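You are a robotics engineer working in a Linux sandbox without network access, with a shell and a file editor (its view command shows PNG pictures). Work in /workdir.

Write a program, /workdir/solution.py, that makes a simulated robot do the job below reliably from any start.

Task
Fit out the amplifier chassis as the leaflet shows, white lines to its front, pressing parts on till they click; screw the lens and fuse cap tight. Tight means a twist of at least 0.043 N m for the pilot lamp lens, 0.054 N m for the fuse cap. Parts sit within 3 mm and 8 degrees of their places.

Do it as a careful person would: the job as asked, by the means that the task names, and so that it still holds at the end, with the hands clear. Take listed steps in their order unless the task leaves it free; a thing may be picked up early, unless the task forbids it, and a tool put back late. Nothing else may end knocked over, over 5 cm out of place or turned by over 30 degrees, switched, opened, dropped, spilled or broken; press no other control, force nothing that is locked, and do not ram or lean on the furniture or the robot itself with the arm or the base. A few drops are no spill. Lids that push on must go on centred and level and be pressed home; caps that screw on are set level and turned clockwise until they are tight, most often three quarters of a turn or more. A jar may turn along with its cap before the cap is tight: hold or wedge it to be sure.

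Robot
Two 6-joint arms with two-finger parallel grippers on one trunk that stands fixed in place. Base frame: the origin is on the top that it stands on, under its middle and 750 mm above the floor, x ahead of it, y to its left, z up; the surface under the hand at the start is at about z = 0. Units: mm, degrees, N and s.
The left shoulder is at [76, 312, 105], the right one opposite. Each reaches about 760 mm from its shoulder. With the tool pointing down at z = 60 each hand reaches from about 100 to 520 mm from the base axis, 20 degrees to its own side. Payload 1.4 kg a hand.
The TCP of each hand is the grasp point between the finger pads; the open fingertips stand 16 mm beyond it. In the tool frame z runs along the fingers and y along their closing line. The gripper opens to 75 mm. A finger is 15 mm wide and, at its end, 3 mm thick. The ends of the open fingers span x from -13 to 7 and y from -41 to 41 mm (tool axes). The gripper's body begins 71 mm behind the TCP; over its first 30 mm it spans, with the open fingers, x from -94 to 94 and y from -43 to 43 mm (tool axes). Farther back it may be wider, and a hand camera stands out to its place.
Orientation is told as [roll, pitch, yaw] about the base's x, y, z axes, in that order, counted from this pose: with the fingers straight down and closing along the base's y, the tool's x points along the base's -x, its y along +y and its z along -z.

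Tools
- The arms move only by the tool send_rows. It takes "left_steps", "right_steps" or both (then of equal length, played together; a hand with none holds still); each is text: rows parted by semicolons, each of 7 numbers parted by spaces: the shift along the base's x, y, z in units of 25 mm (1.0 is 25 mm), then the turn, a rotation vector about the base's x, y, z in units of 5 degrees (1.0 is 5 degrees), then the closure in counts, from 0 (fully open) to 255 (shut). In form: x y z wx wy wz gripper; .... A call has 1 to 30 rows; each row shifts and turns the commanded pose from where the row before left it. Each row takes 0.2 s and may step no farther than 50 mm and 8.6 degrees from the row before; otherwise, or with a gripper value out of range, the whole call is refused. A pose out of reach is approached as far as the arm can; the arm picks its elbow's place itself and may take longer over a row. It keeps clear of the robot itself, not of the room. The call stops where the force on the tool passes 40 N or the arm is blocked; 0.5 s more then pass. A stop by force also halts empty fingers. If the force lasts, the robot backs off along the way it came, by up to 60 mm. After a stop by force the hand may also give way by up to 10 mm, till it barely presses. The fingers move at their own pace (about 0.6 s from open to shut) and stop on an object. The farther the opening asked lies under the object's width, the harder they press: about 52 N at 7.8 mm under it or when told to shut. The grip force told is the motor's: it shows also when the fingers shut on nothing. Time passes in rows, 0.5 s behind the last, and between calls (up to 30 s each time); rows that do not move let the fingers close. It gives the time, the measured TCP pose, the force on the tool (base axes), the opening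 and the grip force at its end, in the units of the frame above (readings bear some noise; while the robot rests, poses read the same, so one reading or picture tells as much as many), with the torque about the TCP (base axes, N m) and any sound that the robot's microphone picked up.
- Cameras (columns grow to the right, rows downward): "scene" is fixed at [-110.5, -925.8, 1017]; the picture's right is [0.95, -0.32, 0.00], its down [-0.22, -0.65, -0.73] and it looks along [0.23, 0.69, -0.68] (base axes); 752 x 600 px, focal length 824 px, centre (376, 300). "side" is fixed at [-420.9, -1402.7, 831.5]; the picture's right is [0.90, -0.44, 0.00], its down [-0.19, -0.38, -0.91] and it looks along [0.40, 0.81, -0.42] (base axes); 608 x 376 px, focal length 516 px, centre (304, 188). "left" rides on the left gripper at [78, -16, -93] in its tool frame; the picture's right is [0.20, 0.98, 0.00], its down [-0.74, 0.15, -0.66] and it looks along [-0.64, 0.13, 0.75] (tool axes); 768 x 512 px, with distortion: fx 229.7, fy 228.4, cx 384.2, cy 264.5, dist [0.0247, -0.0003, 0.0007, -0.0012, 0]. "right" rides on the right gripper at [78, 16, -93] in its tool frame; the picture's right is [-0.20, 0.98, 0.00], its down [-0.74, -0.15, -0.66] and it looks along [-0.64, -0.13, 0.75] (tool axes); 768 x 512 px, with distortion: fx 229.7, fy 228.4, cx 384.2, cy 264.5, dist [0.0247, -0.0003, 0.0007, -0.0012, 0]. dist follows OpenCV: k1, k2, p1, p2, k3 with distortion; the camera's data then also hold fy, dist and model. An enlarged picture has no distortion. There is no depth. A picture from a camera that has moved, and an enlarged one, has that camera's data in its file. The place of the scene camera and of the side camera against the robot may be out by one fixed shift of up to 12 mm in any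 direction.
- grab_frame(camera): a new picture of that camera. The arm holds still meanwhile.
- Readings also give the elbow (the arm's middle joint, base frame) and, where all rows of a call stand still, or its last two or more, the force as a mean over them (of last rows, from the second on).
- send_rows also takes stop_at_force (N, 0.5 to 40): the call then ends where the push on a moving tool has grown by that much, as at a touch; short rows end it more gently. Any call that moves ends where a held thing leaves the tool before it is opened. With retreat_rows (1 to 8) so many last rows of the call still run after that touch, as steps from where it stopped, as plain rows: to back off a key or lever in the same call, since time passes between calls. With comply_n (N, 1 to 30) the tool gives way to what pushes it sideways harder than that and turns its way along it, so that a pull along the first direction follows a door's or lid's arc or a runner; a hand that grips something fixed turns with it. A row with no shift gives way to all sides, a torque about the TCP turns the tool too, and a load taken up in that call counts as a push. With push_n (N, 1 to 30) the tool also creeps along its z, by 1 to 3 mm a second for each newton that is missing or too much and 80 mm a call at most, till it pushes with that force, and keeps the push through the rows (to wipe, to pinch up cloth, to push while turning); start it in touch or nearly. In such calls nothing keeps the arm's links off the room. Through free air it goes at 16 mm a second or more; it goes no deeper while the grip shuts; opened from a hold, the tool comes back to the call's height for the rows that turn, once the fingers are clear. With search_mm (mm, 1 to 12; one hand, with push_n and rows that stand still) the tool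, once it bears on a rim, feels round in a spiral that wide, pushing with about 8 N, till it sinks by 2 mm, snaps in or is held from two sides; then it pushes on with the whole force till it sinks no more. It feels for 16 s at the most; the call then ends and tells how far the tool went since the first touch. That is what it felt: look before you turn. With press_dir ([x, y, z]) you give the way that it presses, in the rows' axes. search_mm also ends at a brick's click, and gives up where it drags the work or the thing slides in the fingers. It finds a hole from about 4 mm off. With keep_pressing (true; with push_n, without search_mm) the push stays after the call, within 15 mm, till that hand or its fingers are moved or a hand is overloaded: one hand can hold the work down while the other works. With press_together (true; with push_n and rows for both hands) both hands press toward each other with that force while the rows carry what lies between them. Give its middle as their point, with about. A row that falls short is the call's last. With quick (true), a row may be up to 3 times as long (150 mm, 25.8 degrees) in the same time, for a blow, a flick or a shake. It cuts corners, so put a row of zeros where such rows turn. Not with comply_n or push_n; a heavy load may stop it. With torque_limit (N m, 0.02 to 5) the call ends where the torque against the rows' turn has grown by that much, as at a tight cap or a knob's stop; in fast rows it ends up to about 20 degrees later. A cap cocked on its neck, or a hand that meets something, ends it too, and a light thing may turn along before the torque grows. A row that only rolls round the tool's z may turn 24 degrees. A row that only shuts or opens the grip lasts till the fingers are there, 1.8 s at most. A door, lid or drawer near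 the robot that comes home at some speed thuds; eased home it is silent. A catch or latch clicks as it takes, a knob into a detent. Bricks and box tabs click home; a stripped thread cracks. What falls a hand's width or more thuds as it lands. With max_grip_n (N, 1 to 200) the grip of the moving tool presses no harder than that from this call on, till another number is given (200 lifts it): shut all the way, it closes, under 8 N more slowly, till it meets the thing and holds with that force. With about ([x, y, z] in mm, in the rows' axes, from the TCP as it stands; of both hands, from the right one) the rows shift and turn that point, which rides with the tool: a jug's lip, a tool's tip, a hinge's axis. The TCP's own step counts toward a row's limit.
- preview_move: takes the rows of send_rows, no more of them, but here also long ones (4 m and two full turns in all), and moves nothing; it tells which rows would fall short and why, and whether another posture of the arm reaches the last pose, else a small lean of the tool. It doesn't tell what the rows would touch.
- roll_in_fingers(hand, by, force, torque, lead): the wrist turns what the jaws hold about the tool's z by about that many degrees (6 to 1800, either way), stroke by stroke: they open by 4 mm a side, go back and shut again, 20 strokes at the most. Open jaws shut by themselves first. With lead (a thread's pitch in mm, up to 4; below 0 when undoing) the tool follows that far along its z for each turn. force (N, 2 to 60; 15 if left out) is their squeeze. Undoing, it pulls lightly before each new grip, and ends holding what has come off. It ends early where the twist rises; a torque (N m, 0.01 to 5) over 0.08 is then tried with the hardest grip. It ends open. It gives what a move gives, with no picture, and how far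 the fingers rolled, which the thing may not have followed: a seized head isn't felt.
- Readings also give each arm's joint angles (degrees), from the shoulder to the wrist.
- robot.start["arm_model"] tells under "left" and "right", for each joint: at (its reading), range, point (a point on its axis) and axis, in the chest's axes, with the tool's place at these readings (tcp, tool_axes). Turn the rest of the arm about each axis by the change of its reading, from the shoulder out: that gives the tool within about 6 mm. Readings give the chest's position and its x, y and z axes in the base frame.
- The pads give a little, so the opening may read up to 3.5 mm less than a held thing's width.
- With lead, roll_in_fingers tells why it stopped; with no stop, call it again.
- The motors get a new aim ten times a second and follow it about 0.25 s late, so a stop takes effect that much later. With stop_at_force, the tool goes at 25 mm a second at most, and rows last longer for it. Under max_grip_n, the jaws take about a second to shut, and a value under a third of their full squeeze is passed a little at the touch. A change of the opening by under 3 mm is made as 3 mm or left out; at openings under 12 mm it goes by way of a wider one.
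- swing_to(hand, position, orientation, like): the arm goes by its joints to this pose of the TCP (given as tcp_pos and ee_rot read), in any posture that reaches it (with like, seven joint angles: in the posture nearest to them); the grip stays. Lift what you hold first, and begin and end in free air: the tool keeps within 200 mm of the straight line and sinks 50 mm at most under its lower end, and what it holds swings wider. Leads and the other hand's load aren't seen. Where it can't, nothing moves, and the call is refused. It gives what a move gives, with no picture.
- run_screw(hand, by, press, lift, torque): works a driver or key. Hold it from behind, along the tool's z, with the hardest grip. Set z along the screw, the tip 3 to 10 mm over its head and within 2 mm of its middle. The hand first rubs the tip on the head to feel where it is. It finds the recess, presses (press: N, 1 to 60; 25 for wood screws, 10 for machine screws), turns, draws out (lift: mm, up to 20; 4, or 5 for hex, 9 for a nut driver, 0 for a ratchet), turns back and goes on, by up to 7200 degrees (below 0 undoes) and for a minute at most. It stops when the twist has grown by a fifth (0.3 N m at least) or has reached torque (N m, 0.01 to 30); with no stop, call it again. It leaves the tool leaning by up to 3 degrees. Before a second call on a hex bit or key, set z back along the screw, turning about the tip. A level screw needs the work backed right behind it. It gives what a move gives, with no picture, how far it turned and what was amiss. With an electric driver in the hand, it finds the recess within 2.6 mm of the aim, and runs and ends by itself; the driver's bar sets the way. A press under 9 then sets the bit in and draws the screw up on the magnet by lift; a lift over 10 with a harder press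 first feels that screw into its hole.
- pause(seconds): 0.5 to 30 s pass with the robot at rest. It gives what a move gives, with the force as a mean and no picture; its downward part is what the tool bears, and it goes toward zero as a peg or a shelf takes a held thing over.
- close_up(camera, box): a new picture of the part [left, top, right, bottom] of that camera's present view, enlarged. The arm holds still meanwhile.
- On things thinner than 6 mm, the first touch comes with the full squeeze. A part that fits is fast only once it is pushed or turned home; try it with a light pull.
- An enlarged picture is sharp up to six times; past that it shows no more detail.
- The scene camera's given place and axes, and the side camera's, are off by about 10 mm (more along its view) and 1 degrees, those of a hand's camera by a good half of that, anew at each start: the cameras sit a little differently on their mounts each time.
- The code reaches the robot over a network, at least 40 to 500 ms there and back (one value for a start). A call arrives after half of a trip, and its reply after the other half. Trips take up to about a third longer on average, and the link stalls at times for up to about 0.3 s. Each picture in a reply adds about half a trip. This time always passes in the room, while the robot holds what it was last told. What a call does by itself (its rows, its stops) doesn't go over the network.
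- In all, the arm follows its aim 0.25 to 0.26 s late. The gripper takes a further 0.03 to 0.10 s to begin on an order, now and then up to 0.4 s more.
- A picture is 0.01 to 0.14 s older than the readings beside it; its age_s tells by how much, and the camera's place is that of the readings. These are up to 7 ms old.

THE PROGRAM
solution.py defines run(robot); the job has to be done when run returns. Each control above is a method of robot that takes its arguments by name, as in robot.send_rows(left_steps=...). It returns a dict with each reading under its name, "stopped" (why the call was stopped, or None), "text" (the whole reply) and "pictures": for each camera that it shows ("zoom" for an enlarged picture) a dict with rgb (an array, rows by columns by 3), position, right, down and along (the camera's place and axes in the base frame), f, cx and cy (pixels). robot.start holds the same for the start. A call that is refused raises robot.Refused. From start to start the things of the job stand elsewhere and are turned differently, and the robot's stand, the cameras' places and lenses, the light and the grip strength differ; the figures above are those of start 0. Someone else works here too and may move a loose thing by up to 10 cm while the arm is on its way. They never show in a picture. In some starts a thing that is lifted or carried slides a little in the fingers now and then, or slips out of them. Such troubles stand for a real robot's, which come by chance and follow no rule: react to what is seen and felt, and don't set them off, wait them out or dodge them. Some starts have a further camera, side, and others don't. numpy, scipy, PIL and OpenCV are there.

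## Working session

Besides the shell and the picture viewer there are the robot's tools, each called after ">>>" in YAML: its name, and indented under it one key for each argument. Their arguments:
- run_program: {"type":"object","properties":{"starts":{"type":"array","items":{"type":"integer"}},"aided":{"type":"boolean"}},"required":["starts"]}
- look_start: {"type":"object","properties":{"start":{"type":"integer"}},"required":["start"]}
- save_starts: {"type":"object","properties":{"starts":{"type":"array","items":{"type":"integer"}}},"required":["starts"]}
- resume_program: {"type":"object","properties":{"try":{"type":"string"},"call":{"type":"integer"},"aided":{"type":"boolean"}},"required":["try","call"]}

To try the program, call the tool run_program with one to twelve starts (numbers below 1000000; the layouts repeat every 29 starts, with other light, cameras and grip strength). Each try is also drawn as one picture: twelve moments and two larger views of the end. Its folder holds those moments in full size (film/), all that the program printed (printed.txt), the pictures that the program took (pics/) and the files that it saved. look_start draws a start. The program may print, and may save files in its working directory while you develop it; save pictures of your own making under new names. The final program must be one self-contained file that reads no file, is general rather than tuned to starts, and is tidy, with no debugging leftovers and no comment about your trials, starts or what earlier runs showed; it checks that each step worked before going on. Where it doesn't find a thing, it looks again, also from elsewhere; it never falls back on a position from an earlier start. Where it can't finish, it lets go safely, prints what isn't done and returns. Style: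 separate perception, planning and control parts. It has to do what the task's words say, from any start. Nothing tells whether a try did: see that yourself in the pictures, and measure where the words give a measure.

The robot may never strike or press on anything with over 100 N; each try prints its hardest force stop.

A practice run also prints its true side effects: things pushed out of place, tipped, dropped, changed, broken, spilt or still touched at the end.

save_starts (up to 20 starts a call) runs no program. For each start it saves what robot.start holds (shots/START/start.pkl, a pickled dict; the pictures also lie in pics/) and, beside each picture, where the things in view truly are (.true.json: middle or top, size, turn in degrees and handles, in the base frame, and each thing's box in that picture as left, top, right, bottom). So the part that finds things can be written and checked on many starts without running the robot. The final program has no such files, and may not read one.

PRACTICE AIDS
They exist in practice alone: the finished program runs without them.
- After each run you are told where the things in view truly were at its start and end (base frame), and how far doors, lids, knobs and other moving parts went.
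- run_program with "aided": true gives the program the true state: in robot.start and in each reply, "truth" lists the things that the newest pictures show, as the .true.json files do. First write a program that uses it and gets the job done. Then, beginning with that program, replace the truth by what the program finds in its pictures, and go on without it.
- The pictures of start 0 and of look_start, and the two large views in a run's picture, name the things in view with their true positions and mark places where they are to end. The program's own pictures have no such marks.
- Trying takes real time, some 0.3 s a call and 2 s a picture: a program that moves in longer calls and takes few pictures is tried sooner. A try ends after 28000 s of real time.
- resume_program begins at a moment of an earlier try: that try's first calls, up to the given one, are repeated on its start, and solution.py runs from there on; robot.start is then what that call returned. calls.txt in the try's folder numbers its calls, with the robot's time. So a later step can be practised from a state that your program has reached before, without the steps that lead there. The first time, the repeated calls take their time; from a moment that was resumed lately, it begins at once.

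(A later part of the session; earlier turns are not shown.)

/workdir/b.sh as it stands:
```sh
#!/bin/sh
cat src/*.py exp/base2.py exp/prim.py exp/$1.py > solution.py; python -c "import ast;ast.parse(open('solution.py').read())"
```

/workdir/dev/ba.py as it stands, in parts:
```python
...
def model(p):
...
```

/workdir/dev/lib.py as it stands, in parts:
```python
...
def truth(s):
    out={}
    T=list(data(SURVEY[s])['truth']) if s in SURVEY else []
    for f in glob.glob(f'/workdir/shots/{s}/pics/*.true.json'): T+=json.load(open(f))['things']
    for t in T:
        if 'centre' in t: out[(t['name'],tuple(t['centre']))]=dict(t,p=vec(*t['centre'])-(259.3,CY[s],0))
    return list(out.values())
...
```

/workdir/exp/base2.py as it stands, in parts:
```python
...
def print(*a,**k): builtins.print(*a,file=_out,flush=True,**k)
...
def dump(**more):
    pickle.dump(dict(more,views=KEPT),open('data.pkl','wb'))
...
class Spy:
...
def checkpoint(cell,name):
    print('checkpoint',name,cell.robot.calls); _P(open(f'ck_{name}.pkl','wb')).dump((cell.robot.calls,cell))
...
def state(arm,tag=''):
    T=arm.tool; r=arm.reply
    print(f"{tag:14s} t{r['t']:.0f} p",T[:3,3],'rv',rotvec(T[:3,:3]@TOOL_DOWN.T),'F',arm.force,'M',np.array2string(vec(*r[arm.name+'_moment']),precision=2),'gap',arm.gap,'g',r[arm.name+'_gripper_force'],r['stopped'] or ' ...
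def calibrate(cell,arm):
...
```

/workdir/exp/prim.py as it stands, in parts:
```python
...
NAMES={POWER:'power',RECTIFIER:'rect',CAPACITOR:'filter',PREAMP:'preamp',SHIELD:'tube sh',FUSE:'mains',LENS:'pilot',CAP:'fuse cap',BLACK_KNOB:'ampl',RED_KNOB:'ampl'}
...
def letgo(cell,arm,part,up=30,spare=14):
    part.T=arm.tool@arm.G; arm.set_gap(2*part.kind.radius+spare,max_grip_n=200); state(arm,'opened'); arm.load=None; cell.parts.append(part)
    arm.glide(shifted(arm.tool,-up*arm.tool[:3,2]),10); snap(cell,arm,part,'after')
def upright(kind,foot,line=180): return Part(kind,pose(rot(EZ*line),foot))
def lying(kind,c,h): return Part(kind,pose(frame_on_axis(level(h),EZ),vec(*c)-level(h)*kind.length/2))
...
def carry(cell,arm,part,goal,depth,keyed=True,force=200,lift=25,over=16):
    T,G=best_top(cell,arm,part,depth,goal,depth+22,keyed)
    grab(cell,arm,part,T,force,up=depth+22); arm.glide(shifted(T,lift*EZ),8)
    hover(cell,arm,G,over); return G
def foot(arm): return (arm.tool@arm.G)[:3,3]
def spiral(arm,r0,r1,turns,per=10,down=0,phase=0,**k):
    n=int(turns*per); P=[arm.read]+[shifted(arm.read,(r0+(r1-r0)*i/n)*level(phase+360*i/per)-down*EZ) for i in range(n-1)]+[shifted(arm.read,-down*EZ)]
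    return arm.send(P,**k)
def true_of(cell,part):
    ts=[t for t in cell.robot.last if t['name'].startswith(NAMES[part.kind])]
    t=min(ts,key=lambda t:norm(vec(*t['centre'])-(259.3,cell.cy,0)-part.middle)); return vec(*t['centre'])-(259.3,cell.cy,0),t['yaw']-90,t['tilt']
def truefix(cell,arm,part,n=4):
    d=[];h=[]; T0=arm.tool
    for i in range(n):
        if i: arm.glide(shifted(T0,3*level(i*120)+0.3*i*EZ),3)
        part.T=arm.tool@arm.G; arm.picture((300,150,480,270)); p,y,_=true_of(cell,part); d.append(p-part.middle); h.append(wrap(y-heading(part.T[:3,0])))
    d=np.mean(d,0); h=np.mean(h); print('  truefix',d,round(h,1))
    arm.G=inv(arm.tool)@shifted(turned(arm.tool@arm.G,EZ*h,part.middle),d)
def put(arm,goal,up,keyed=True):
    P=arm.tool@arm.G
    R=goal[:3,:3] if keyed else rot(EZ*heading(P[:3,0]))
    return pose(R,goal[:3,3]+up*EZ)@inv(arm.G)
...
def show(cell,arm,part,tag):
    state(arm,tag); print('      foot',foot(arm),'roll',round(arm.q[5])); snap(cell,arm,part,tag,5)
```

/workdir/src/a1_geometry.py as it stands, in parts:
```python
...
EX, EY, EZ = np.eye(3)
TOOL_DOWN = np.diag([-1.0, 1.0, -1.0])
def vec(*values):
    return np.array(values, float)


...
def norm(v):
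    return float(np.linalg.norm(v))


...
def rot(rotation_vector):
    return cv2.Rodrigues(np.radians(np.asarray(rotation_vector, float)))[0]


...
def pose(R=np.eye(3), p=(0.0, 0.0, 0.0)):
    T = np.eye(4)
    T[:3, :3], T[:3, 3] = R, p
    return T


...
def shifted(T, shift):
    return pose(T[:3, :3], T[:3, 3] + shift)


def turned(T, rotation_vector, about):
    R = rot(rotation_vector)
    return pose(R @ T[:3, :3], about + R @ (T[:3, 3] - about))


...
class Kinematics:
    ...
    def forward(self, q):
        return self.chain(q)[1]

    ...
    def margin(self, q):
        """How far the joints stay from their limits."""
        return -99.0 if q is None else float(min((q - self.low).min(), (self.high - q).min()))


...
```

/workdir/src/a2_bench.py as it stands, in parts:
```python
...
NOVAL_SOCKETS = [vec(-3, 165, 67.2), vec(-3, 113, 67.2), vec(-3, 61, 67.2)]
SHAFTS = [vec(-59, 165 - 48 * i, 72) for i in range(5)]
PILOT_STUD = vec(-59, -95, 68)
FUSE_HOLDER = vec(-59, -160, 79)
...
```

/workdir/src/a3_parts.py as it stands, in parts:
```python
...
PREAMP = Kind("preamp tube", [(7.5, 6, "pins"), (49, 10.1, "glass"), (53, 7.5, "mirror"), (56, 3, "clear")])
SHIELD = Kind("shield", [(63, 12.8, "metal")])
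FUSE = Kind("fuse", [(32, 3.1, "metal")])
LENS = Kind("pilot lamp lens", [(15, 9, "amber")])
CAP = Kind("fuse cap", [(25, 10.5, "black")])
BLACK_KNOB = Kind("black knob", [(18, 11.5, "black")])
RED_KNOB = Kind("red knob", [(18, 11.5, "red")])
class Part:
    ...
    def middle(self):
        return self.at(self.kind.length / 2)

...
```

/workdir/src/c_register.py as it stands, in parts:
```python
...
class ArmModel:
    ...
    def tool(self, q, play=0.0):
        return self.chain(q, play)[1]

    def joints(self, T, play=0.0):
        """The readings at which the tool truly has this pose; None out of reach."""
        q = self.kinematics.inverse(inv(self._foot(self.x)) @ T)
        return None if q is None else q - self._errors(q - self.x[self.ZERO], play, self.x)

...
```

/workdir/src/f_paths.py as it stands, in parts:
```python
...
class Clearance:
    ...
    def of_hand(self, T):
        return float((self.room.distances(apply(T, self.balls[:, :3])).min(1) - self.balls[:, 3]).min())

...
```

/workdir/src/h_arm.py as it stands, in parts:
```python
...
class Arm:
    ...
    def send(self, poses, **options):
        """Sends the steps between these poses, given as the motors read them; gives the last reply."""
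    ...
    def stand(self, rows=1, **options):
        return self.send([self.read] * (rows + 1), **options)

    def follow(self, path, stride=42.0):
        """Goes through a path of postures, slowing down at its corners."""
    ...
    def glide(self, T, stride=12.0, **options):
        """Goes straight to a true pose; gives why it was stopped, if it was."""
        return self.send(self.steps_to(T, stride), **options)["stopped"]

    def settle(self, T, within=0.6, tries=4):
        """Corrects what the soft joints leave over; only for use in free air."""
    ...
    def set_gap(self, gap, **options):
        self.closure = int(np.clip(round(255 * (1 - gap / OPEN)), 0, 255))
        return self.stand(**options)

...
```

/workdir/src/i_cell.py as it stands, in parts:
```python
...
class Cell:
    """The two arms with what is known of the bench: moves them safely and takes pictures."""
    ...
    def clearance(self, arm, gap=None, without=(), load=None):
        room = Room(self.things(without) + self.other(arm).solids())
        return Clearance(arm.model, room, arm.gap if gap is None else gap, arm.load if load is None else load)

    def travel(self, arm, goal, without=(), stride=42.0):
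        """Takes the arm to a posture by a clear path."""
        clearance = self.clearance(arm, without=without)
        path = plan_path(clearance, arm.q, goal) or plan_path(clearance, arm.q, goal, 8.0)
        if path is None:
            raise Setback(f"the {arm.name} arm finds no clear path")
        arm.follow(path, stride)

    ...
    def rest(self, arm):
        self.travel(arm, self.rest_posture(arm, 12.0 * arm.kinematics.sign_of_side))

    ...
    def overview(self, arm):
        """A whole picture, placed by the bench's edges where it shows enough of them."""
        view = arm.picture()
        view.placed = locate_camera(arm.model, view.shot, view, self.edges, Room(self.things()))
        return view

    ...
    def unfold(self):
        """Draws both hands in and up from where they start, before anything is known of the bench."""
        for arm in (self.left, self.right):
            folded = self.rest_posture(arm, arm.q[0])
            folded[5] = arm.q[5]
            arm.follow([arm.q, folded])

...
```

```bash
cd /workdir && cat >> exp/prim.py <<'E'
START=int(os.getcwd().split('start')[-1]) if 'start' in os.getcwd() else 0
CYS={0:100,1:200,2:100,3:200,4:200,5:200,6:200,7:50,8:100,9:200,10:100,11:150,12:200,13:200,14:150,15:50,16:100,17:100,18:150,19:200,20:200,21:200,22:200,23:150,24:100,25:100,26:100,27:50,28:150}
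def parts_from_truth(cell):
    kinds={v:k for k,v in NAMES.items() if k is not RED_KNOB}; out=[]
    for t in reversed(list(cell.robot.truth.values())):
        k=next((k for n,k in kinds.items() if t['name'].startswith(n)),None); c=vec(*t['centre'])-(259.3,cell.cy,0)
        if k is None or any(norm(p.middle-c)<9 for p in out): continue
        out.append(upright(k,c-EZ*k.length/2,t['yaw']-90) if t['tilt']<15 else lying(k,c,t['yaw'])); out[-1].up=t['tilt']<15
    cell.parts=out
def pick(cell,kind,near): return min((p for p in cell.parts if p.kind is kind and p.up),key=lambda p:norm(p.middle[:2]-near))
def trace(arm,poses,**k):
    return arm.send([arm.kinematics.forward(arm.model.joints(T,arm.play)) for T in poses],**k)
def yaw_range(cell,arm,at,gap=34,without=()):
    c=cell.clearance(arm,gap,without,np.zeros((0,4))); ok={}
    for yaw in range(0,360,5):
        T=pose(rot(EZ*yaw)@TOOL_DOWN,at); q=arm.model.joints(T)
        if arm.kinematics.margin(q)>3 and c.of_hand(T)>2: ok[yaw]=q[5]
    best=[]
    for y in ok:
        run=[y]
        while (run[-1]-5)%360 in ok and abs(ok[(run[-1]-5)%360]-ok[run[-1]%360])<20 and len(run)<72: run.append(run[-1]-5)
        best=max(best,run,key=len)
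    return best[0],best[-1]
def begin(robot,sides=('left','right')):
    cell=Cell(Spy(robot)); cell.cy=CYS[START%29]; cell.unfold()
    for n in sides:
        arm=getattr(cell,n); calibrate(cell,arm); cell.rest(arm)
    parts_from_truth(cell); return cell
E
cat > exp/e14.py <<'E'
def screw(cell,R,part,seat,depth,sink):
    hi,lo=yaw_range(cell,R,seat+EZ*(part.kind.length-depth-sink),without=[part]); print('range',hi,lo)
    goal=pose(p=seat); G=carry(cell,R,part,goal,depth,False,force=15,over=14)
    T=pose(rot(EZ*hi)@TOOL_DOWN,G[:3,3]+14*EZ); cell.travel(R,R.model.joints(T)); R.settle(T)
    cell.overview(R); truefix(cell,R,part); R.settle(put(R,goal,4,False)); show(cell,R,part,'over')
    R.glide(put(R,goal,-2,False),2); R.stand(5,push_n=2); show(cell,R,part,'push2')
    spiral(R,1,3.5,3,10,push_n=2); show(cell,R,part,'spiral'); checkpoint(cell,'on')
    for stroke in range(9):
        T=R.tool; c=foot(R); n=(hi-lo)//40
        for i in range(n):
            r=trace(R,[shifted(turned(T,-EZ*(40*i+8*k),c),-EZ*(40*i+8*k)/240) for k in range(6)],torque_limit=0.1)
            print(f'  s{stroke} {40*i+40}','Mz',r['right_moment'][2],'F',R.force,'gap',R.gap,'g',r['right_gripper_force'],'z',round(R.tool[2,3],1),r['stopped'] or '',[l for l in r['text'].split('\n') if 'heard' in l])
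        show(cell,R,part,f'stroke{stroke}'); B=R.tool; c=foot(R)
        R.set_gap(2*part.kind.radius+9,max_grip_n=200); state(R,'open')
        home=pose(rot(EZ*hi)@TOOL_DOWN,(*seat[:2],B[2,3]))
        R.follow([R.q,R.model.joints(shifted(B,16*EZ))]); R.follow([R.q,R.model.joints(shifted(home,16*EZ))]); R.glide(home,5); R.settle(home); R.set_gap(0,max_grip_n=15); state(R,'regrip')
        R.G[:2,3]=0; checkpoint(cell,f's{stroke}')
    letgo(cell,R,part)
def transfer(cell,part,depth,spot,line=None):
    L,R=cell.left,cell.right; goal=pose(rot(EZ*(line or 0)),spot)
    G=carry(cell,R,part,goal,depth,line is not None,force=20,over=8); R.glide(shifted(G,-1.5*EZ),3); letgo(cell,R,part); cell.rest(R)
    p,y,t=true_of(cell,part); part.T=upright(part.kind,p-EZ*part.kind.length/2,y).T
def run(robot):
    try:
        mode=START//29; cell=begin(robot,('right',) if mode==0 else ('left','right')); L,R=cell.left,cell.right; checkpoint(cell,'cal')
        if mode==0: screw(cell,R,pick(cell,LENS,0),PILOT_STUD,-4,2)
        if mode==1:
            fuse=pick(cell,FUSE,0); goal=pose(p=FUSE_HOLDER); G=carry(cell,L,fuse,goal,-4,False,over=6,lift=20)
            cell.overview(L); truefix(cell,L,fuse); L.settle(put(L,goal,3,False)); L.glide(put(L,goal,-1,False),2)
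            spiral(L,1,5,6,10,push_n=1); show(cell,L,fuse,'spiral'); letgo(cell,L,fuse); cell.rest(L); cell.parts.remove(fuse)
            screw(cell,R,pick(cell,CAP,0),FUSE_HOLDER,0,5)
        if mode==2:
            p=pick(cell,PREAMP,0); goal=pose(rot(EZ*180),NOVAL_SOCKETS[2]); G=carry(cell,L,p,goal,14,True,over=8,lift=20)
            cell.overview(L); truefix(cell,L,p); L.settle(put(L,goal,3)); L.glide(put(L,goal,-1),2); show(cell,L,p,'down'); checkpoint(cell,'pre_down')
            cell.robot.talk=True; L.stand(5,push_n=2); show(cell,L,p,'push2'); spiral(L,1,3.5,3,10,push_n=2); show(cell,L,p,'spiral')
            L.stand(8,push_n=25); show(cell,L,p,'push25'); cell.robot.talk=False; letgo(cell,L,p); cell.rest(L); checkpoint(cell,'pre')
            s=pick(cell,SHIELD,(80,-335)); transfer(cell,s,14,vec(-150,-100,0)); cell.parts.remove(p)
            goal=pose(p=NOVAL_SOCKETS[2]+EZ*48.5); G=carry(cell,L,s,goal,6,False,force=20,over=8,lift=20)
            cell.overview(L); truefix(cell,L,s); L.settle(put(L,goal,3,False)); checkpoint(cell,'sh_over'); cell.robot.talk=True
            for z in (-5,-15,-30,-45,-52): L.glide(put(L,goal,z,False),3); show(cell,L,s,f'z{z}')
            L.stand(5,push_n=3); show(cell,L,s,'push3'); L.stand(8,push_n=25); show(cell,L,s,'push25'); cell.robot.talk=False; letgo(cell,L,s)
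        if mode==3:
            for shaft,wrong in((4,0),(3,14)):
                k=pick(cell,BLACK_KNOB,(-40,-200)); transfer(cell,k,-3,vec(-150,-100,0),180); k.up=False
                goal=pose(rot(EZ*(180+wrong)),SHAFTS[shaft]); G=carry(cell,L,k,goal,-3,True,over=8,lift=20)
                cell.overview(L); truefix(cell,L,k); L.settle(put(L,goal,3)); L.glide(put(L,goal,-1),2); show(cell,L,k,'down'); checkpoint(cell,f'k{shaft}')
                cell.robot.talk=True; L.stand(5,push_n=2); show(cell,L,k,'push2'); spiral(L,1,3.5,3,10,push_n=2); show(cell,L,k,'spiral')
                L.stand(8,push_n=25); show(cell,L,k,'push25')
                if wrong:
                    T=L.tool; trace(L,[turned(T,-EZ*2*i,foot(L)) for i in range(8)],push_n=8); show(cell,L,k,'turned'); L.stand(8,push_n=25); show(cell,L,k,'push25')
                cell.robot.talk=False; letgo(cell,L,k); cell.rest(L)
    except Exception: print(traceback.format_exc()); builtins.print('EXC')
    dump()
E
./b.sh e14
```

```text
(no output)
```

>>> run_program:
  starts: [17,46,75,104]
  aided: true

```text
start 17: the program ran to its end; ended at 264 s after 189 calls; force stops 0; side effects: none; picture: runs/023_start17/film.png
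truly, at the start (base frame, mm): mains fuse middle [217.0, 347.0, 25.0], turned -90.0 degrees; power tube middle [247.0, 627.0, 15.0], turned -78.0 degrees; power tube middle [370.0, 348.0, 15.0], turned 13.0 degrees; rectifier tube middle [331.0, 525.0, 56.0], turned -75.0 degrees; filter capacitor middle [331.0, 409.0, 46.0], turned -110.0 degrees; preamp tube middle [270.0, 452.0, 42.0], turned -90.0 degrees; preamp tube middle [228.0, 407.0, 19.0], turned -24.0 degrees; preamp tube middle [249.0, 489.0, 19.0], turned 70.0 degrees; tube shield middle [339.0, -235.0, 41.0], turned -90.0 degrees; tube shield middle [339.0, -287.0, 41.0], turned -90.0 degrees; tube shield middle [161.0, -137.0, 21.0], turned -93.0 degrees; fuse cap middle [234.0, -352.0, 22.0], turned 150.0 degrees; pilot lamp lens middle [339.0, -184.0, 17.0], turned -90.0 degrees; amplifier knob middle [239.0, -152.0, 18.0], turned -164.0 degrees; amplifier knob middle [276.0, -195.0, 18.0], turned -125.0 degrees; amplifier knob middle [225.0, -243.0, 18.0], turned 64.0 degrees
truly, at the end (base frame, mm): mains fuse middle [217.0, 347.0, 25.0], turned -90.0 degrees; power tube middle [247.0, 627.0, 15.0], turned -78.0 degrees; power tube middle [370.0, 348.0, 15.0], turned 13.0 degrees; rectifier tube middle [331.0, 525.0, 56.0], turned -75.0 degrees; filter capacitor middle [331.0, 409.0, 46.0], turned -110.0 degrees; preamp tube middle [270.0, 452.0, 42.0], turned -90.0 degrees; preamp tube middle [228.0, 407.0, 19.0], turned -24.0 degrees; preamp tube middle [249.0, 489.0, 19.0], turned 70.0 degrees; tube shield middle [339.0, -235.0, 41.0], turned -90.0 degrees; tube shield middle [339.0, -287.0, 41.0], turned -90.0 degrees; tube shield middle [161.0, -137.0, 21.0], turned -93.0 degrees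; fuse cap middle [234.0, -352.0, 22.0], turned 150.0 degrees; pilot lamp lens middle [200.0, 5.0, 67.0], turned -99.0 degrees; amplifier knob middle [239.0, -152.0, 18.0], turned -164.0 degrees; amplifier knob middle [276.0, -195.0, 18.0], turned -125.0 degrees; amplifier knob middle [225.0, -243.0, 18.0], turned 64.0 degrees

start 46: the program ran to its end; ended at 360 s after 245 calls; force stops 1, the hardest at 42 N; side effects: amp fuse cap is still touched; picture: runs/023_start46/film.png
truly, at the start (base frame, mm): mains fuse middle [217.0, 347.0, 25.0], turned -90.0 degrees; power tube middle [247.0, 627.0, 15.0], turned -78.0 degrees; power tube middle [370.0, 348.0, 15.0], turned 13.0 degrees; rectifier tube middle [331.0, 525.0, 56.0], turned -75.0 degrees; filter capacitor middle [331.0, 409.0, 46.0], turned -110.0 degrees; preamp tube middle [270.0, 452.0, 42.0], turned -90.0 degrees; preamp tube middle [228.0, 407.0, 19.0], turned -24.0 degrees; preamp tube middle [249.0, 489.0, 19.0], turned 70.0 degrees; tube shield middle [339.0, -235.0, 41.0], turned -90.0 degrees; tube shield middle [339.0, -287.0, 41.0], turned -90.0 degrees; tube shield middle [161.0, -137.0, 21.0], turned -93.0 degrees; fuse cap middle [234.0, -352.0, 22.0], turned 150.0 degrees; pilot lamp lens middle [339.0, -184.0, 17.0], turned -90.0 degrees; amplifier knob middle [239.0, -152.0, 18.0], turned -164.0 degrees; amplifier knob middle [276.0, -195.0, 18.0], turned -125.0 degrees; amplifier knob middle [225.0, -243.0, 18.0], turned 64.0 degrees
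truly, at the end (base frame, mm): mains fuse middle [199.0, -60.0, 75.0], turned -169.0 degrees; power tube middle [247.0, 627.0, 15.0], turned -78.0 degrees; power tube middle [370.0, 348.0, 15.0], turned 13.0 degrees; rectifier tube middle [331.0, 525.0, 56.0], turned -75.0 degrees; filter capacitor middle [331.0, 409.0, 46.0], turned -110.0 degrees; preamp tube middle [270.0, 452.0, 42.0], turned -90.0 degrees; preamp tube middle [228.0, 407.0, 19.0], turned -24.0 degrees; preamp tube middle [249.0, 489.0, 19.0], turned 70.0 degrees; tube shield middle [339.0, -235.0, 41.0], turned -90.0 degrees; tube shield middle [339.0, -287.0, 41.0], turned -90.0 degrees; tube shield middle [161.0, -137.0, 21.0], turned -93.0 degrees; fuse cap middle [200.0, -59.0, 83.0], turned -115.0 degrees; pilot lamp lens middle [339.0, -184.0, 17.0], turned -90.0 degrees; amplifier knob middle [239.0, -152.0, 18.0], turned -165.0 degrees; amplifier knob middle [276.0, -195.0, 18.0], turned -125.0 degrees; amplifier knob middle [225.0, -243.0, 18.0], turned 64.0 degrees
EXC

start 75: the program ran to its end; ended at 203 s after 157 calls; force stops 0; side effects: none; picture: runs/023_start75/film.png
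truly, at the start (base frame, mm): mains fuse middle [217.0, 347.0, 25.0], turned -90.0 degrees; power tube middle [247.0, 627.0, 15.0], turned -78.0 degrees; power tube middle [370.0, 348.0, 15.0], turned 13.0 degrees; rectifier tube middle [331.0, 525.0, 56.0], turned -75.0 degrees; filter capacitor middle [331.0, 409.0, 46.0], turned -110.0 degrees; preamp tube middle [270.0, 452.0, 42.0], turned -90.0 degrees; preamp tube middle [228.0, 407.0, 19.0], turned -24.0 degrees; preamp tube middle [249.0, 489.0, 19.0], turned 70.0 degrees; tube shield middle [339.0, -235.0, 41.0], turned -90.0 degrees; tube shield middle [339.0, -287.0, 41.0], turned -90.0 degrees; tube shield middle [161.0, -137.0, 21.0], turned -93.0 degrees; fuse cap middle [234.0, -352.0, 22.0], turned 150.0 degrees; pilot lamp lens middle [339.0, -184.0, 17.0], turned -90.0 degrees; amplifier knob middle [239.0, -152.0, 18.0], turned -164.0 degrees; amplifier knob middle [276.0, -195.0, 18.0], turned -125.0 degrees; amplifier knob middle [225.0, -243.0, 18.0], turned 64.0 degrees
truly, at the end (base frame, mm): mains fuse middle [217.0, 347.0, 25.0], turned -90.0 degrees; power tube middle [247.0, 627.0, 15.0], turned -78.0 degrees; power tube middle [370.0, 348.0, 15.0], turned 13.0 degrees; rectifier tube middle [331.0, 525.0, 56.0], turned -75.0 degrees; filter capacitor middle [331.0, 409.0, 46.0], turned -110.0 degrees; preamp tube middle [256.0, 161.0, 88.0], turned -90.0 degrees; preamp tube middle [228.0, 407.0, 19.0], turned -24.0 degrees; preamp tube middle [249.0, 489.0, 19.0], turned 70.0 degrees; tube shield middle [256.0, 161.0, 91.0], turned -144.0 degrees; tube shield middle [339.0, -287.0, 41.0], turned -90.0 degrees; tube shield middle [161.0, -137.0, 21.0], turned -93.0 degrees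; fuse cap middle [234.0, -352.0, 22.0], turned 150.0 degrees; pilot lamp lens middle [339.0, -184.0, 17.0], turned -90.0 degrees; amplifier knob middle [239.0, -152.0, 18.0], turned -164.0 degrees; amplifier knob middle [276.0, -195.0, 18.0], turned -125.0 degrees; amplifier knob middle [225.0, -243.0, 18.0], turned 64.0 degrees

start 104: the program ran to its end; ended at 245 s after 177 calls; force stops 0; side effects: none; picture: runs/023_start104/film.png
truly, at the start (base frame, mm): mains fuse middle [217.0, 347.0, 25.0], turned -90.0 degrees; power tube middle [247.0, 627.0, 15.0], turned -78.0 degrees; power tube middle [370.0, 348.0, 15.0], turned 13.0 degrees; rectifier tube middle [331.0, 525.0, 56.0], turned -75.0 degrees; filter capacitor middle [331.0, 409.0, 46.0], turned -110.0 degrees; preamp tube middle [270.0, 452.0, 42.0], turned -90.0 degrees; preamp tube middle [228.0, 407.0, 19.0], turned -24.0 degrees; preamp tube middle [249.0, 489.0, 19.0], turned 70.0 degrees; tube shield middle [339.0, -235.0, 41.0], turned -90.0 degrees; tube shield middle [339.0, -287.0, 41.0], turned -90.0 degrees; tube shield middle [161.0, -137.0, 21.0], turned -93.0 degrees; fuse cap middle [234.0, -352.0, 22.0], turned 150.0 degrees; pilot lamp lens middle [339.0, -184.0, 17.0], turned -90.0 degrees; amplifier knob middle [239.0, -152.0, 18.0], turned -164.0 degrees; amplifier knob middle [276.0, -195.0, 18.0], turned -125.0 degrees; amplifier knob middle [225.0, -243.0, 18.0], turned 64.0 degrees
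truly, at the end (base frame, mm): power tube middle [247.0, 627.0, 15.0], turned -78.0 degrees; power tube middle [370.0, 348.0, 15.0], turned 13.0 degrees; rectifier tube middle [331.0, 525.0, 56.0], turned -75.0 degrees; filter capacitor middle [331.0, 409.0, 46.0], turned -110.0 degrees; preamp tube middle [270.0, 452.0, 42.0], turned -90.0 degrees; preamp tube middle [228.0, 407.0, 19.0], turned -24.0 degrees; preamp tube middle [249.0, 489.0, 19.0], turned 70.0 degrees; tube shield middle [339.0, -235.0, 41.0], turned -90.0 degrees; tube shield middle [339.0, -287.0, 41.0], turned -90.0 degrees; tube shield middle [161.0, -137.0, 21.0], turned -93.0 degrees; fuse cap middle [234.0, -352.0, 22.0], turned 150.0 degrees; pilot lamp lens middle [339.0, -184.0, 17.0], turned -90.0 degrees; amplifier knob middle [221.0, 80.0, 68.0], turned 10.0 degrees; amplifier knob middle [117.0, 16.0, 13.0], turned -79.0 degrees; amplifier knob middle [225.0, -243.0, 18.0], turned 64.0 degrees; amplifier knob middle [335.0, -330.0, 18.0], turned 91.0 degrees
```

```bash
cd /workdir; for s in 17 46; do echo == $s; grep -v "snap before\|^open\|^checkp\|^   *foot" runs/023_start$s/log.txt | cut -c1-170 | head -110; done
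```

```text
== 17
tips True [ -0.    0.4  -0.8  -3.6  -0.7  -0.7   0.    0.1   0.    0.3   1.    0.1   0.1 -18.   20.3   2.9  -0.   -0.8  -0.   11.4  -1.6  -5.4   0.4  -0.5  -2.5]
range 180 20
best margin -3.532551114183775
at grasp       t55 p [  75.7 -278.1   36.2] rv [ -0.7  -0.  148. ] F [-0.8  0.3  0.2] M [-0.01  0.02  0.  ] gap 31.5 g 0.2 
shut           t56 p [  74.7 -278.1   34.3] rv [ -0.5   0.7 148.1] F [-0.4 -0.4 -0.2] M [-0.02  0.01  0.05] gap 17.4 g 13.5 
  truefix [ 1.5  3.6 -0.7] -2.0
over           t84 p [-67.7 -95.6  98.9] rv [   1.1   -0.6 -179.8] F [-0.4 -0.3  0. ] M [ 0.01 -0.01 -0.01] gap 17.4 g 14.0 
  snap over believed [-58.8 -94.3  81. ] line -150 tilt 0.2 true [-59.3 -94.   81. ] yaw -60.0 tilt 0
push2          t87 p [-67.5 -94.6  93.5] rv [   1.     0.2 -179.7] F [-0.2  0.3  2.5] M [-0.02  0.01 -0.01] gap 17.4 g 13.1 
  snap push2 believed [-58.6 -93.1  75.5] line -150 tilt 0.6 true [-59.3 -93.   76. ] yaw -59.0 tilt 0
spiral         t94 p [-66.9 -94.9  93. ] rv [   1.5    0.6 -179.5] F [-0.9 -1.   1.8] M [0.   0.02 0.  ] gap 17.4 g 12.7 
  snap spiral believed [-57.9 -93.3  75.1] line -150 tilt 1.0 true [-58.3 -93.   76. ] yaw -59.0 tilt 1
  s0 40 Mz 0.05 F [0.8 1.2 0.2] gap 17.4 g 12.9 z 88.1  []
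  s0 80 Mz 0.03 F [0.4 1.8 2.3] gap 17.3 g 12.8 z 87.8  []
  s0 120 Mz -0.02 F [0.9 1.2 1.9] gap 17.3 g 12.7 z 87.8  []
  s0 160 Mz 0.0 F [1.4 1.7 0.5] gap 16.6 g 8.8 z 87.7  []
stroke0        t100 p [-52.  -89.2  87.7] rv [ 0.4  1.  20.7] F [1.4 1.7 0.5] M [-0.01 -0.03  0.  ] gap 16.6 g 8.8 
  snap stroke0 believed [-60.  -93.5  69.8] line 51 tilt 0.5 true [-59.3 -95.   70. ] yaw 147.0 tilt 0
regrip         t114 p [-59.5 -95.6  87.8] rv [  0.3   0.4 179.9] F [-0.4 -0.1  0.1] M [ 0.01  0.01 -0.04] gap 17.6 g 12.5 
  s1 40 Mz 0.05 F [-0.4 -1.7 -0.8] gap 17.6 g 12.6 z 87.8  []
  s1 80 Mz 0.04 F [-0.6 -0.9  0.6] gap 17.6 g 12.2 z 87.7  []
  s1 120 Mz 0.06 F [-1.   1.   0.1] gap 17.6 g 12.8 z 87.4  []
  s1 160 Mz 0.02 F [0.4 2.4 0.4] gap 17.6 g 12.2 z 87.3  []
stroke1        t121 p [-61.  -93.2  87.3] rv [ 0.4 -0.2 20.6] F [0.4 2.4 0.4] M [-0.05 -0.02  0.02] gap 17.6 g 12.2 
  snap stroke1 believed [-61.  -93.   69.2] line 51 tilt 0.8 true [-59.3 -95.   69. ] yaw -12.0 tilt 0
regrip         t134 p [-59.2 -95.5  86.7] rv [  -0.4   -0.6 -179.7] F [0.2 0.4 0.3] M [-0.03 -0.02  0.02] gap 18.1 g 15.8 
  s2 40 Mz 0.05 F [ 0.7 -0.2  1.6] gap 18.1 g 15.2 z 86.4  []
  s2 80 Mz 0.06 F [-0.9 -0.6  0.6] gap 18.1 g 14.9 z 86.4  []
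  s2 120 Mz 0.02 F [-0.9 -1.8 -1.4] gap 18.1 g 15.2 z 86.1  []
  s2 160 Mz 0.04 F [-0.9 -1.4  0.8] gap 18.1 g 15.7 z 85.8  []
stroke2        t141 p [-60.8 -93.2  85.8] rv [ 0.5 -0.  20.7] F [-0.9 -1.4  0.8] M [-0.09 -0.06  0.04] gap 18.1 g 15.7 
  snap stroke2 believed [-60.9 -93.   67.8] line 51 tilt 0.6 true [-59.3 -95.   69. ] yaw -171.0 tilt 0
regrip         t154 p [-59.4 -95.9  85.7] rv [   0.2   -0.3 -179.7] F [-0.1  0.1  0.4] M [-0.01  0.01 -0.02] gap 17.8 g 14.5 
  s3 40 Mz 0.03 F [0.2 1.  0.8] gap 17.8 g 13.5 z 85.6  []
  s3 80 Mz 0.02 F [-0.7  1.   0.3] gap 17.8 g 14.2 z 85.5  []
  s3 120 Mz 0.02 F [0.9 2.3 1.5] gap 17.6 g 13.4 z 85.2  []
  s3 160 Mz 0.03 F [-0.5  0.4  1.4] gap 17.6 g 13.4 z 84.9  []
stroke3        t160 p [-60.7 -93.2  84.9] rv [ 0.4  0.6 20.7] F [-0.5  0.4  1.4] M [0.01 0.04 0.03] gap 17.6 g 13.4 
  snap stroke3 believed [-61.  -93.1  66.8] line 51 tilt 0.1 true [-59.3 -95.   68. ] yaw 26.0 tilt 0
regrip         t174 p [-59.1 -95.4  84.8] rv [   0.2   -0.1 -179.8] F [-0.3 -0.2  0.2] M [0.03 0.01 0.  ] gap 18.1 g 14.7 
  s4 40 Mz 0.02 F [-0.1  1.6  1.2] gap 18.1 g 15.4 z 84.7  []
  s4 80 Mz 0.02 F [-1.1  1.5  0.1] gap 18.1 g 15.2 z 84.4  []
  s4 120 Mz 0.05 F [-2.1 -3.2 -2.2] gap 18.1 g 15.1 z 84.2  []
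  s4 160 Mz 0.04 F [0.4 1.4 1.8] gap 18.1 g 14.0 z 83.8  []
stroke4        t180 p [-61.2 -93.4  83.8] rv [ 0.4  0.3 20.7] F [0.4 1.4 1.8] M [-0.01  0.01  0.04] gap 18.1 g 14.0 
  snap stroke4 believed [-61.4 -93.3  65.8] line 51 tilt 0.2 true [-59.3 -95.   68. ] yaw -132.0 tilt 0
regrip         t194 p [-59.2 -95.5  84.2] rv [  -0.1    0.2 -179.9] F [-0.7  0.2 -0. ] M [-0.01  0.01 -0.03] gap 17.9 g 15.0 
  s5 40 Mz 0.03 F [-0.7 -0.6 -0.5] gap 17.9 g 14.5 z 84.4  []
  s5 80 Mz 0.02 F [0.6 1.1 1.9] gap 17.9 g 14.8 z 84.1  []
  s5 120 Mz 0.0 F [-1.2 -2.7 -0.3] gap 17.9 g 14.6 z 84.0  []
  s5 160 Mz 0.01 F [-1.3 -1.6 -0.5] gap 17.9 g 13.6 z 83.8  []
stroke5        t200 p [-60.6 -93.   83.8] rv [-0.4  0.7 20.5] F [-1.3 -1.6 -0.5] M [0.05 0.   0.01] gap 17.9 g 13.6 
  snap stroke5 believed [-60.9 -93.1  65.7] line 50 tilt 0.8 true [-59.3 -95.   67. ] yaw 67.0 tilt 0
regrip         t211 p [-58.5 -95.6  83.1] rv [   0.4   -0.3 -180. ] F [-0.1 -0.3  0.4] M [-0.02  0.05  0.01] gap 17.9 g 14.4 
  s6 40 Mz 0.0 F [-0.3 -0.5 -3.6] gap 17.8 g 14.1 z 82.8  []
  s6 80 Mz 0.06 F [-0.8 -1.1  0.3] gap 17.8 g 13.6 z 82.6  []
  s6 120 Mz 0.01 F [-1.7 -0.3  0.7] gap 17.8 g 13.0 z 82.2  []
  s6 160 Mz 0.12 F [-0.9  0.5 -0.3] gap 17.8 g 13.0 z 82.2  []
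stroke6        t218 p [-61.3 -93.7  82.2] rv [ 0.4  0.5 21. ] F [-0.9  0.5 -0.3] M [-0.02  0.01  0.12] gap 17.8 g 13.0 
  snap stroke6 believed [-61.6 -93.5  64.1] line 51 tilt 0.1 true [-59.3 -95.   67. ] yaw -87.0 tilt 0
regrip         t230 p [-58.8 -95.8  82.9] rv [ -0.3   0.8 179.9] F [-0.5 -0.   0.2] M [ 0.04 -0.05 -0.04] gap 18.2 g 12.9 
  s7 40 Mz -0.06 F [-0.3  1.   0.8] gap 17.8 g 10.3 z 82.4 stopped in row 5 (right hand): the torque grew by the amount asked; the commanded pose is now the measured one 
  s7 80 Mz -0.03 F [ 0.9  0.2 -0.9] gap 17.8 g 10.1 z 82.5 stopped in row 2 (right hand): the torque grew by the amount asked; the commanded pose is now the measured one 
  s7 120 Mz -0.04 F [ 0.5  0.4 -0.5] gap 17.9 g 11.1 z 82.7 stopped in row 2 (right hand): the torque grew by the amount asked; the commanded pose is now the measured one
  s7 160 Mz -0.1 F [1.2 0.3 1. ] gap 18.2 g 12.5 z 82.5 stopped in row 2 (right hand): the torque grew by the amount asked; the commanded pose is now the measured one []
stroke7        t236 p [-60.7 -95.7  82.5] rv [ -0.2   0.7 141.6] F [1.2 0.3 1. ] M [-0.02 -0.01 -0.1 ] gap 18.2 g 12.5 stopped in row 2 (right hand): the torque grew by t
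  snap stroke7 believed [-60.7 -96.   64.5] line 172 tilt 0.2 true [-59.3 -95.   67. ] yaw -97.0 tilt 0
regrip         t246 p [-59.1 -95.4  81.8] rv [  -0.4   -0.3 -179.8] F [-0.1  0.1  0.1] M [ 0.02 -0.03  0.04] gap 17.9 g 14.8 
  s8 40 Mz -0.1 F [1.9 1.  1. ] gap 18.2 g 16.3 z 81.9 stopped in row 3 (right hand): the torque grew by the amount asked; the commanded pose is now the measured one []
  s8 80 Mz -0.08 F [0.5 0.5 0.5] gap 17.8 g 13.1 z 81.6 stopped in row 5 (right hand): the torque grew by the amount asked; the commanded pose is now the measured one []
  s8 120 Mz -0.07 F [1.  1.7 1. ] gap 17.8 g 12.2 z 81.6 stopped in row 2 (right hand): the torque grew by the amount asked; the commanded pose is now the measured one []
  s8 160 Mz -0.02 F [0.1 0.8 1. ] gap 17.8 g 13.1 z 81.6 stopped in row 2 (right hand): the torque grew by the amount asked; the commanded pose is now the measured one []
stroke8        t251 p [-60.7 -95.6  81.6] rv [  0.3  -0.1 146.8] F [0.1 0.8 1. ] M [ 0.02  0.   -0.02] gap 17.8 g 13.1 stopped in row 2 (right hand): the torque grew by t
  snap stroke8 believed [-60.8 -95.7  63.5] line 177 tilt 0.9 true [-59.3 -95.   67. ] yaw -99.0 tilt 0
regrip         t261 p [-59.2 -95.5  81.7] rv [  0.1   0.3 179.9] F [ 0.2 -0.9 -0.1] M [ 0.05  0.   -0.03] gap 17.8 g 14.8 
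  snap after believed [-59.2 -95.6  63.6] line -150 tilt 0.6 true [-59.3 -95.   67. ] yaw -99.0 tilt 0
== 46
tips True [-0.1  1.1  0.4 -2.5 -0.5 -0.4  0.  -0.   0.2  0.9  1.4  0.5  0.  -7.6 19.7  5.9 -0.1 -1.3 -0.3  5.6  2.4 -3.1 -0.   0.   1. ]
tips True [  0.    0.5  -0.5  -4.1  -0.7  -2.8   0.    0.1   0.2   0.3   0.8   0.1   0.  -16.9  19.9   2.4   0.   -0.9   0.1   4.6   0.9  -6.    0.   -0.3  -0.9]
best margin 4.838661510683991
at grasp       t73 p [-41.6 246.5  45.7] rv [ -0.1  -0.3 130.2] F [-0.3 -0.8  0.3] M [-0.01  0.05 -0.02] gap 20.4 g 0.1 
shut           t74 p [-42.3 246.7  45.4] rv [ -0.1   0.  130.1] F [-0.7 -0.8  0.1] M [-0.01 -0.06 -0.03] gap 5.0 g 59.8 
  truefix [ 1.4  1.7 -0.6] 1.0
spiral         t108 p [ -61.4 -161.9   97.8] rv [-0.6  0.1 50.2] F [ 0.  -0.3  3.2] M [ 0.06  0.   -0.01] gap 5.0 g 60.3 
  snap spiral believed [ -59.6 -160.3   76.8] line 101 tilt 0.6 true [ -59.3 -160.    77. ] yaw -169.0 tilt 1
  snap after believed [ -59.6 -160.3   76.8] line 101 tilt 0.6 true [ -59.3 -160.    75. ] yaw -169.0 tilt 0
range 180 -60
best margin 9.282224430568704
at grasp       t125 p [ -25.5 -451.4   34.2] rv [ 0.3  0.  10.3] F [ 1.7  0.2 -0.9] M [-0.02  0.01 -0.02] gap 35.0 g 0.2 
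shut           t127 p [ -25.9 -451.6   35.2] rv [ 0.1  0.1 10.2] F [-0.5 -0.  -0.3] M [-0.03  0.03  0.01] gap 19.9 g 14.7 
  truefix [-0.2 -0.4 -0.8] 1.0
over           t155 p [ -58.2 -160.8  108.5] rv [   0.5   -0.8 -179.7] F [-0.3 -0.7  0.4] M [0.   0.01 0.03] gap 19.9 g 14.7 
  snap over believed [ -58.8 -160.8   94.5] line -129 tilt 0.4 true [ -58.3 -161.    95. ] yaw -39.0 tilt 1
push2          t157 p [ -58.3 -159.5  105.2] rv [   0.7    0.7 -179.7] F [0.1 0.3 2.2] M [-0.04 -0.02  0.03] gap 19.9 g 14.6 
  snap push2 believed [ -58.9 -159.3   91.2] line -129 tilt 0.7 true [ -58.3 -159.    92. ] yaw -39.0 tilt 0
spiral         t164 p [ -57.4 -160.   105.2] rv [   1.5    1.4 -179.5] F [-0.8 -0.6  2.1] M [-0.02  0.06 -0.02] gap 19.9 g 14.8 
  snap spiral believed [ -57.9 -159.6   91.2] line -129 tilt 1.4 true [ -58.3 -159.    92. ] yaw -39.0 tilt 1
  s0 40 Mz 0.03 F [-1.3 -1.7  1.2] gap 19.9 g 14.6 z 105.2  []
  s0 80 Mz 0.03 F [-0.1 -2.5 -1.8] gap 20.2 g 15.2 z 101.1  []
  s0 120 Mz 0.04 F [1.  1.2 1.1] gap 19.9 g 15.3 z 100.9  []
  s0 160 Mz 0.0 F [0.7 0.9 1.5] gap 19.9 g 15.5 z 100.8  []
  s0 200 Mz 0.02 F [2.2 0.4 1.8] gap 20.2 g 14.9 z 100.5  []
  s0 240 Mz -0.01 F [-1.1  0.3  1.9] gap 20.2 g 14.9 z 100.1  []
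stroke0        t174 p [ -60.3 -158.7  100.1] rv [ -0.3   0.9 -59.5] F [-1.1  0.3  1.9] M [ 0.13 -0.14 -0.01] gap 20.2 g 14.9 
  snap stroke0 believed [ -60.2 -159.3   86.2] line -9 tilt 0.9 true [ -59.3 -160.    87. ] yaw 83.0 tilt 0
regrip         t189 p [ -58.5 -160.   100.7] rv [ -0.3   0.  179.7] F [-0.2 -0.2 -0.2] M [-0.02  0.    0.  ] gap 20.4 g 12.2 
  s1 40 Mz 0.03 F [-0.2  0.5 -0.9] gap 20.4 g 12.7 z 100.5  []
  s1 80 Mz 0.03 F [-1.4 -0.7  0.1] gap 20.4 g 11.8 z 100.2  []
  s1 120 Mz 0.0 F [-1.7 -0.5 -0.1] gap 20.4 g 12.1 z 99.8  []
  s1 160 Mz 0.04 F [-1.1 -1.4 -1.3] gap 20.4 g 11.9 z 99.7  []
  s1 200 Mz 0.04 F [ 0.9  0.3 -0.6] gap 20.4 g 11.8 z 99.5  []
  s1 240 Mz -0.01 F [0.2 0.3 1.6] gap 20.4 g 11.8 z 99.2  []
stroke1        t199 p [ -59.9 -158.8   99.2] rv [  0.    0.9 -59.9] F [0.2 0.3 1.6] M [ 0.11 -0.14 -0.01] gap 20.4 g 11.8 
  snap stroke1 believed [ -60.1 -158.7   85.3] line -9 tilt 0.8 true [ -59.3 -160.    86. ] yaw -140.0 tilt 0
regrip         t215 p [ -59.  -160.    99.1] rv [  -0.1   -0.  -180. ] F [-0.2  0.1 -0.1] M [0.01 0.   0.  ] gap 20.4 g 11.5 
  s2 40 Mz 0.02 F [-0.7 -2.7 -0.9] gap 20.4 g 11.6 z 98.8  []
  s2 80 Mz 0.02 F [-0.9  0.8  0.1] gap 20.4 g 11.5 z 98.6  []
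  s2 120 Mz 0.02 F [-1.4 -0.2 -0.6] gap 20.4 g 11.8 z 98.2  []
  s2 160 Mz 0.04 F [ 0.1 -1.2  0.7] gap 20.4 g 11.6 z 98.0  []
  s2 200 Mz 0.02 F [-0.3  0.2  0.3] gap 20.4 g 11.8 z 97.8  []
  s2 240 Mz 0.03 F [-2.2 -0.4  0.5] gap 20.4 g 11.4 z 97.3  []
stroke2        t224 p [ -59.9 -159.2   97.3] rv [ -0.1   0.7 -59.6] F [-2.2 -0.4  0.5] M [ 0.06 -0.1   0.03] gap 20.4 g 11.4 
  snap stroke2 believed [ -60.1 -159.1   83.3] line -9 tilt 0.7 true [ -59.3 -160.    85. ] yaw -9.0 tilt 0
regrip         t237 p [ -59.7 -160.2   96.7] rv [  -0.3   -0.2 -179.8] F [ 0.  -0.2  0.5] M [ 0.05 -0.01  0.02] gap 20.2 g 10.3 
  s3 40 Mz 0.02 F [-0.5 -2.1  0. ] gap 20.2 g 9.7 z 96.8  []
  s3 80 Mz 0.02 F [-0.8 -1.2  0.5] gap 20.2 g 9.8 z 96.2  []
  s3 120 Mz 0.0 F [-0.4 -0.2 -0.4] gap 20.2 g 10.0 z 96.3  []
  s3 160 Mz 0.01 F [ 0.2 -1.7 -0.4] gap 20.2 g 9.3 z 95.8  []
  s3 200 Mz 0.0 F [-0.7 -0.3  0.4] gap 20.2 g 9.8 z 95.8  []
  s3 240 Mz 0.01 F [0.1 0.7 1.7] gap 20.2 g 9.5 z 95.5  []
stroke3        t247 p [ -60.8 -159.    95.5] rv [ -0.5   0.1 -59.4] F [0.1 0.7 1.7] M [ 0.13 -0.17  0.01] gap 20.2 g 9.5 
  snap stroke3 believed [ -60.9 -159.    81.6] line -9 tilt 0.6 true [ -59.3 -160.    84. ] yaw 113.0 tilt 0
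regrip         t261 p [ -58.6 -160.1   95.3] rv [ -0.1  -0.8 179.8] F [0.1 0.5 0.2] M [-0.1   0.    0.03] gap 20.4 g 11.7 
  s4 40 Mz 0.02 F [-0.2 -1.1 -1.6] gap 20.4 g 11.8 z 95.1  []
  s4 80 Mz 0.03 F [-0.1 -1.2 -2.2] gap 20.4 g 11.8 z 94.9  []
  s4 120 Mz 0.01 F [ 0.5  1.  -0.1] gap 20.4 g 11.1 z 94.5  []
  s4 160 Mz -0.01 F [-0.5  2.7 -0.8] gap 20.4 g 11.5 z 94.6  []
  s4 200 Mz 0.0 F [-0.6 -1.5 -2.2] gap 20.4 g 10.8 z 94.3  []
  s4 240 Mz 0.02 F [-1.6 -0.3 -0.6] gap 20.4 g 11.6 z 94.1  []
stroke4        t271 p [ -60.  -159.    94.1] rv [ -0.4   0.9 -59.8] F [-1.6 -0.3 -0.6] M [ 0.14 -0.15  0.02] gap 20.4 g 11.6 
  snap stroke4 believed [ -60.2 -159.    80.2] line -9 tilt 1.0 true [ -59.3 -160.    84. ] yaw 38.0 tilt 0
regrip         t287 p [ -58.  -159.4   94.1] rv [ -0.3   0.2 179.7] F [-0.1 -0.3  0.1] M [ 0.06 -0.02  0.  ] gap 20.4 g 12.1 
  s5 40 Mz 0.03 F [-1.4 -2.1 -0.3] gap 20.4 g 11.7 z 94.0  []
  s5 80 Mz 0.0 F [-2.9 -2.9 -0.2] gap 20.4 g 12.4 z 93.7  []
  s5 120 Mz 0.01 F [-1.   0.2 -1. ] gap 20.4 g 11.6 z 93.4  []
  s5 160 Mz -0.01 F [0.5 1.2 0.4] gap 20.4 g 11.4 z 93.3  []
  s5 200 Mz 0.0 F [-1.4 -0.3 -0.3] gap 20.4 g 11.7 z 92.9  []
  s5 240 Mz 0.0 F [-0.7  1.7 -0.6] gap 20.4 g 12.2 z 92.8  []
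stroke5        t297 p [ -61.  -157.2   92.8] rv [ -0.4   1.4 -59.6] F [-0.7  1.7 -0.6] M [ 0.14 -0.14  0.  ] gap 20.4 g 12.2 
  snap stroke5 believed [ -61.3 -157.1   78.8] line -9 tilt 1.4 true [ -59.3 -160.    83. ] yaw -34.0 tilt 0
regrip         t317 p [ -68.3 -157.    77.4] rv [  -5.3    0.2 -179. ] F [ 1.2 -6.6 -1.1] M [-0.06 -0.03 -0.03] gap 19.9 g 14.9 
  s6 40 Mz 0.04 F [ 3.1 -6.7 -1.3] gap 19.6 g 14.1 z 77.4  []
  s6 80 Mz 0.03 F [1.7 2.3 2.7] gap 20.4 g 17.2 z 79.3 stopped in row 5 (right hand): the torque grew by the amount asked; the commanded pose is now the measured one []
  s6 120 Mz 0.06 F [ 3.1 -1.4  0.4] gap 20.7 g 17.7 z 79.1  []
  s6 160 Mz 0.06 F [ 1.8 -0.8  0.5] gap 20.7 g 17.6 z 79.3 stopped in row 5 (right hand): the torque grew by the amount asked; the commanded pose is now the measured one 
  s6 200 Mz 0.03 F [-0.4 -0.7  0.3] gap 20.7 g 17.6 z 79.3 stopped in row 2 (right hand): the torque grew by the amount asked; the commanded pose is now the measured one 
  s6 240 Mz 0.01 F [ 0.3 -1.1  0.3] gap 20.4 g 17.1 z 79.4 stopped in row 2 (right hand): the torque grew by the amount asked; the commanded pose is now the measured one 
stroke6        t327 p [ -57.6 -156.6   79.4] rv [-8.2  3.9 47.7] F [ 0.3 -1.1  0.3] M [0.27 0.16 0.01] gap 20.4 g 17.1 stopped in row 2 (right hand): the torque grew by t
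  snap stroke6 believed [ -57.7 -158.7   65.6] line 99 tilt 8.9 true [ -59.3 -159.    83. ] yaw -59.0 tilt 0
regrip         t338 p [ -59.1 -159.5   77.7] rv [  -0.3   -0.2 -179.9] F [-0.4 -0.5  0.4] M [0.   0.   0.02] gap 20.2 g 10.2 
  s7 40 Mz 0.06 F [ 0.1  0.2 -0.6] gap 20.2 g 10.0 z 77.4  []
  s7 80 Mz 0.03 F [-1.1 -0.5  0.1] gap 20.2 g 9.8 z 77.2  []
  s7 120 Mz 0.04 F [-1.7 -1.3 -0.2] gap 20.2 g 9.9 z 76.9  []
  s7 160 Mz 0.12 F [-0.3  0.7 -0.1] gap 20.2 g 9.8 z 76.7  []
  s7 200 Mz -0.03 F [-0.5  0.8  0.3] gap 19.9 g 17.3 z 77.0 stopped in row 5 (right hand): the torque grew by the amount asked; the commanded pose is now the measured one
  s7 240 Mz 0.02 F [0.5 1.5 0.4] gap 19.9 g 15.1 z 77.0 stopped in row 2 (right hand): the torque grew by the amount asked; the commanded pose is now the measured one []
stroke7        t347 p [ -59.9 -159.5   77. ] rv [  0.4  -0.2 -15.4] F [0.5 1.5 0.4] M [-0.03  0.    0.02] gap 19.9 g 15.1 stopped in row 2 (right hand): the torque grew b
  snap stroke7 believed [ -59.9 -159.3   63.1] line 35 tilt 0.4 true [ -59.3 -160.    83. ] yaw -118.0 tilt 0
Traceback (most recent call last):
  File "solution.py", line 1281, in run
    screw(cell,R,pick(cell,CAP,0),FUSE_HOLDER,0,5)
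    ~~~~~^^^^^^^^^^^^^^^^^^^^^^^^^^^^^^^^^^^^^^^^^
  File "solution.py", line 1266, in screw
    R.follow([R.q,R.model.joints(shifted(B,16*EZ))]); R.follow([R.q,R.model.joints(shifted(home,16*EZ))]); R.glide(home,5); R.settle(home); R.set_gap(0,max_grip_n=15); st
                                                                                                                            ~~~~~~~~^^^^^^
  File "solution.py", line 994, in settle
    raise Setback(f"the {self.name} hand met something")
<run_path>.Setback: the right hand met something
```

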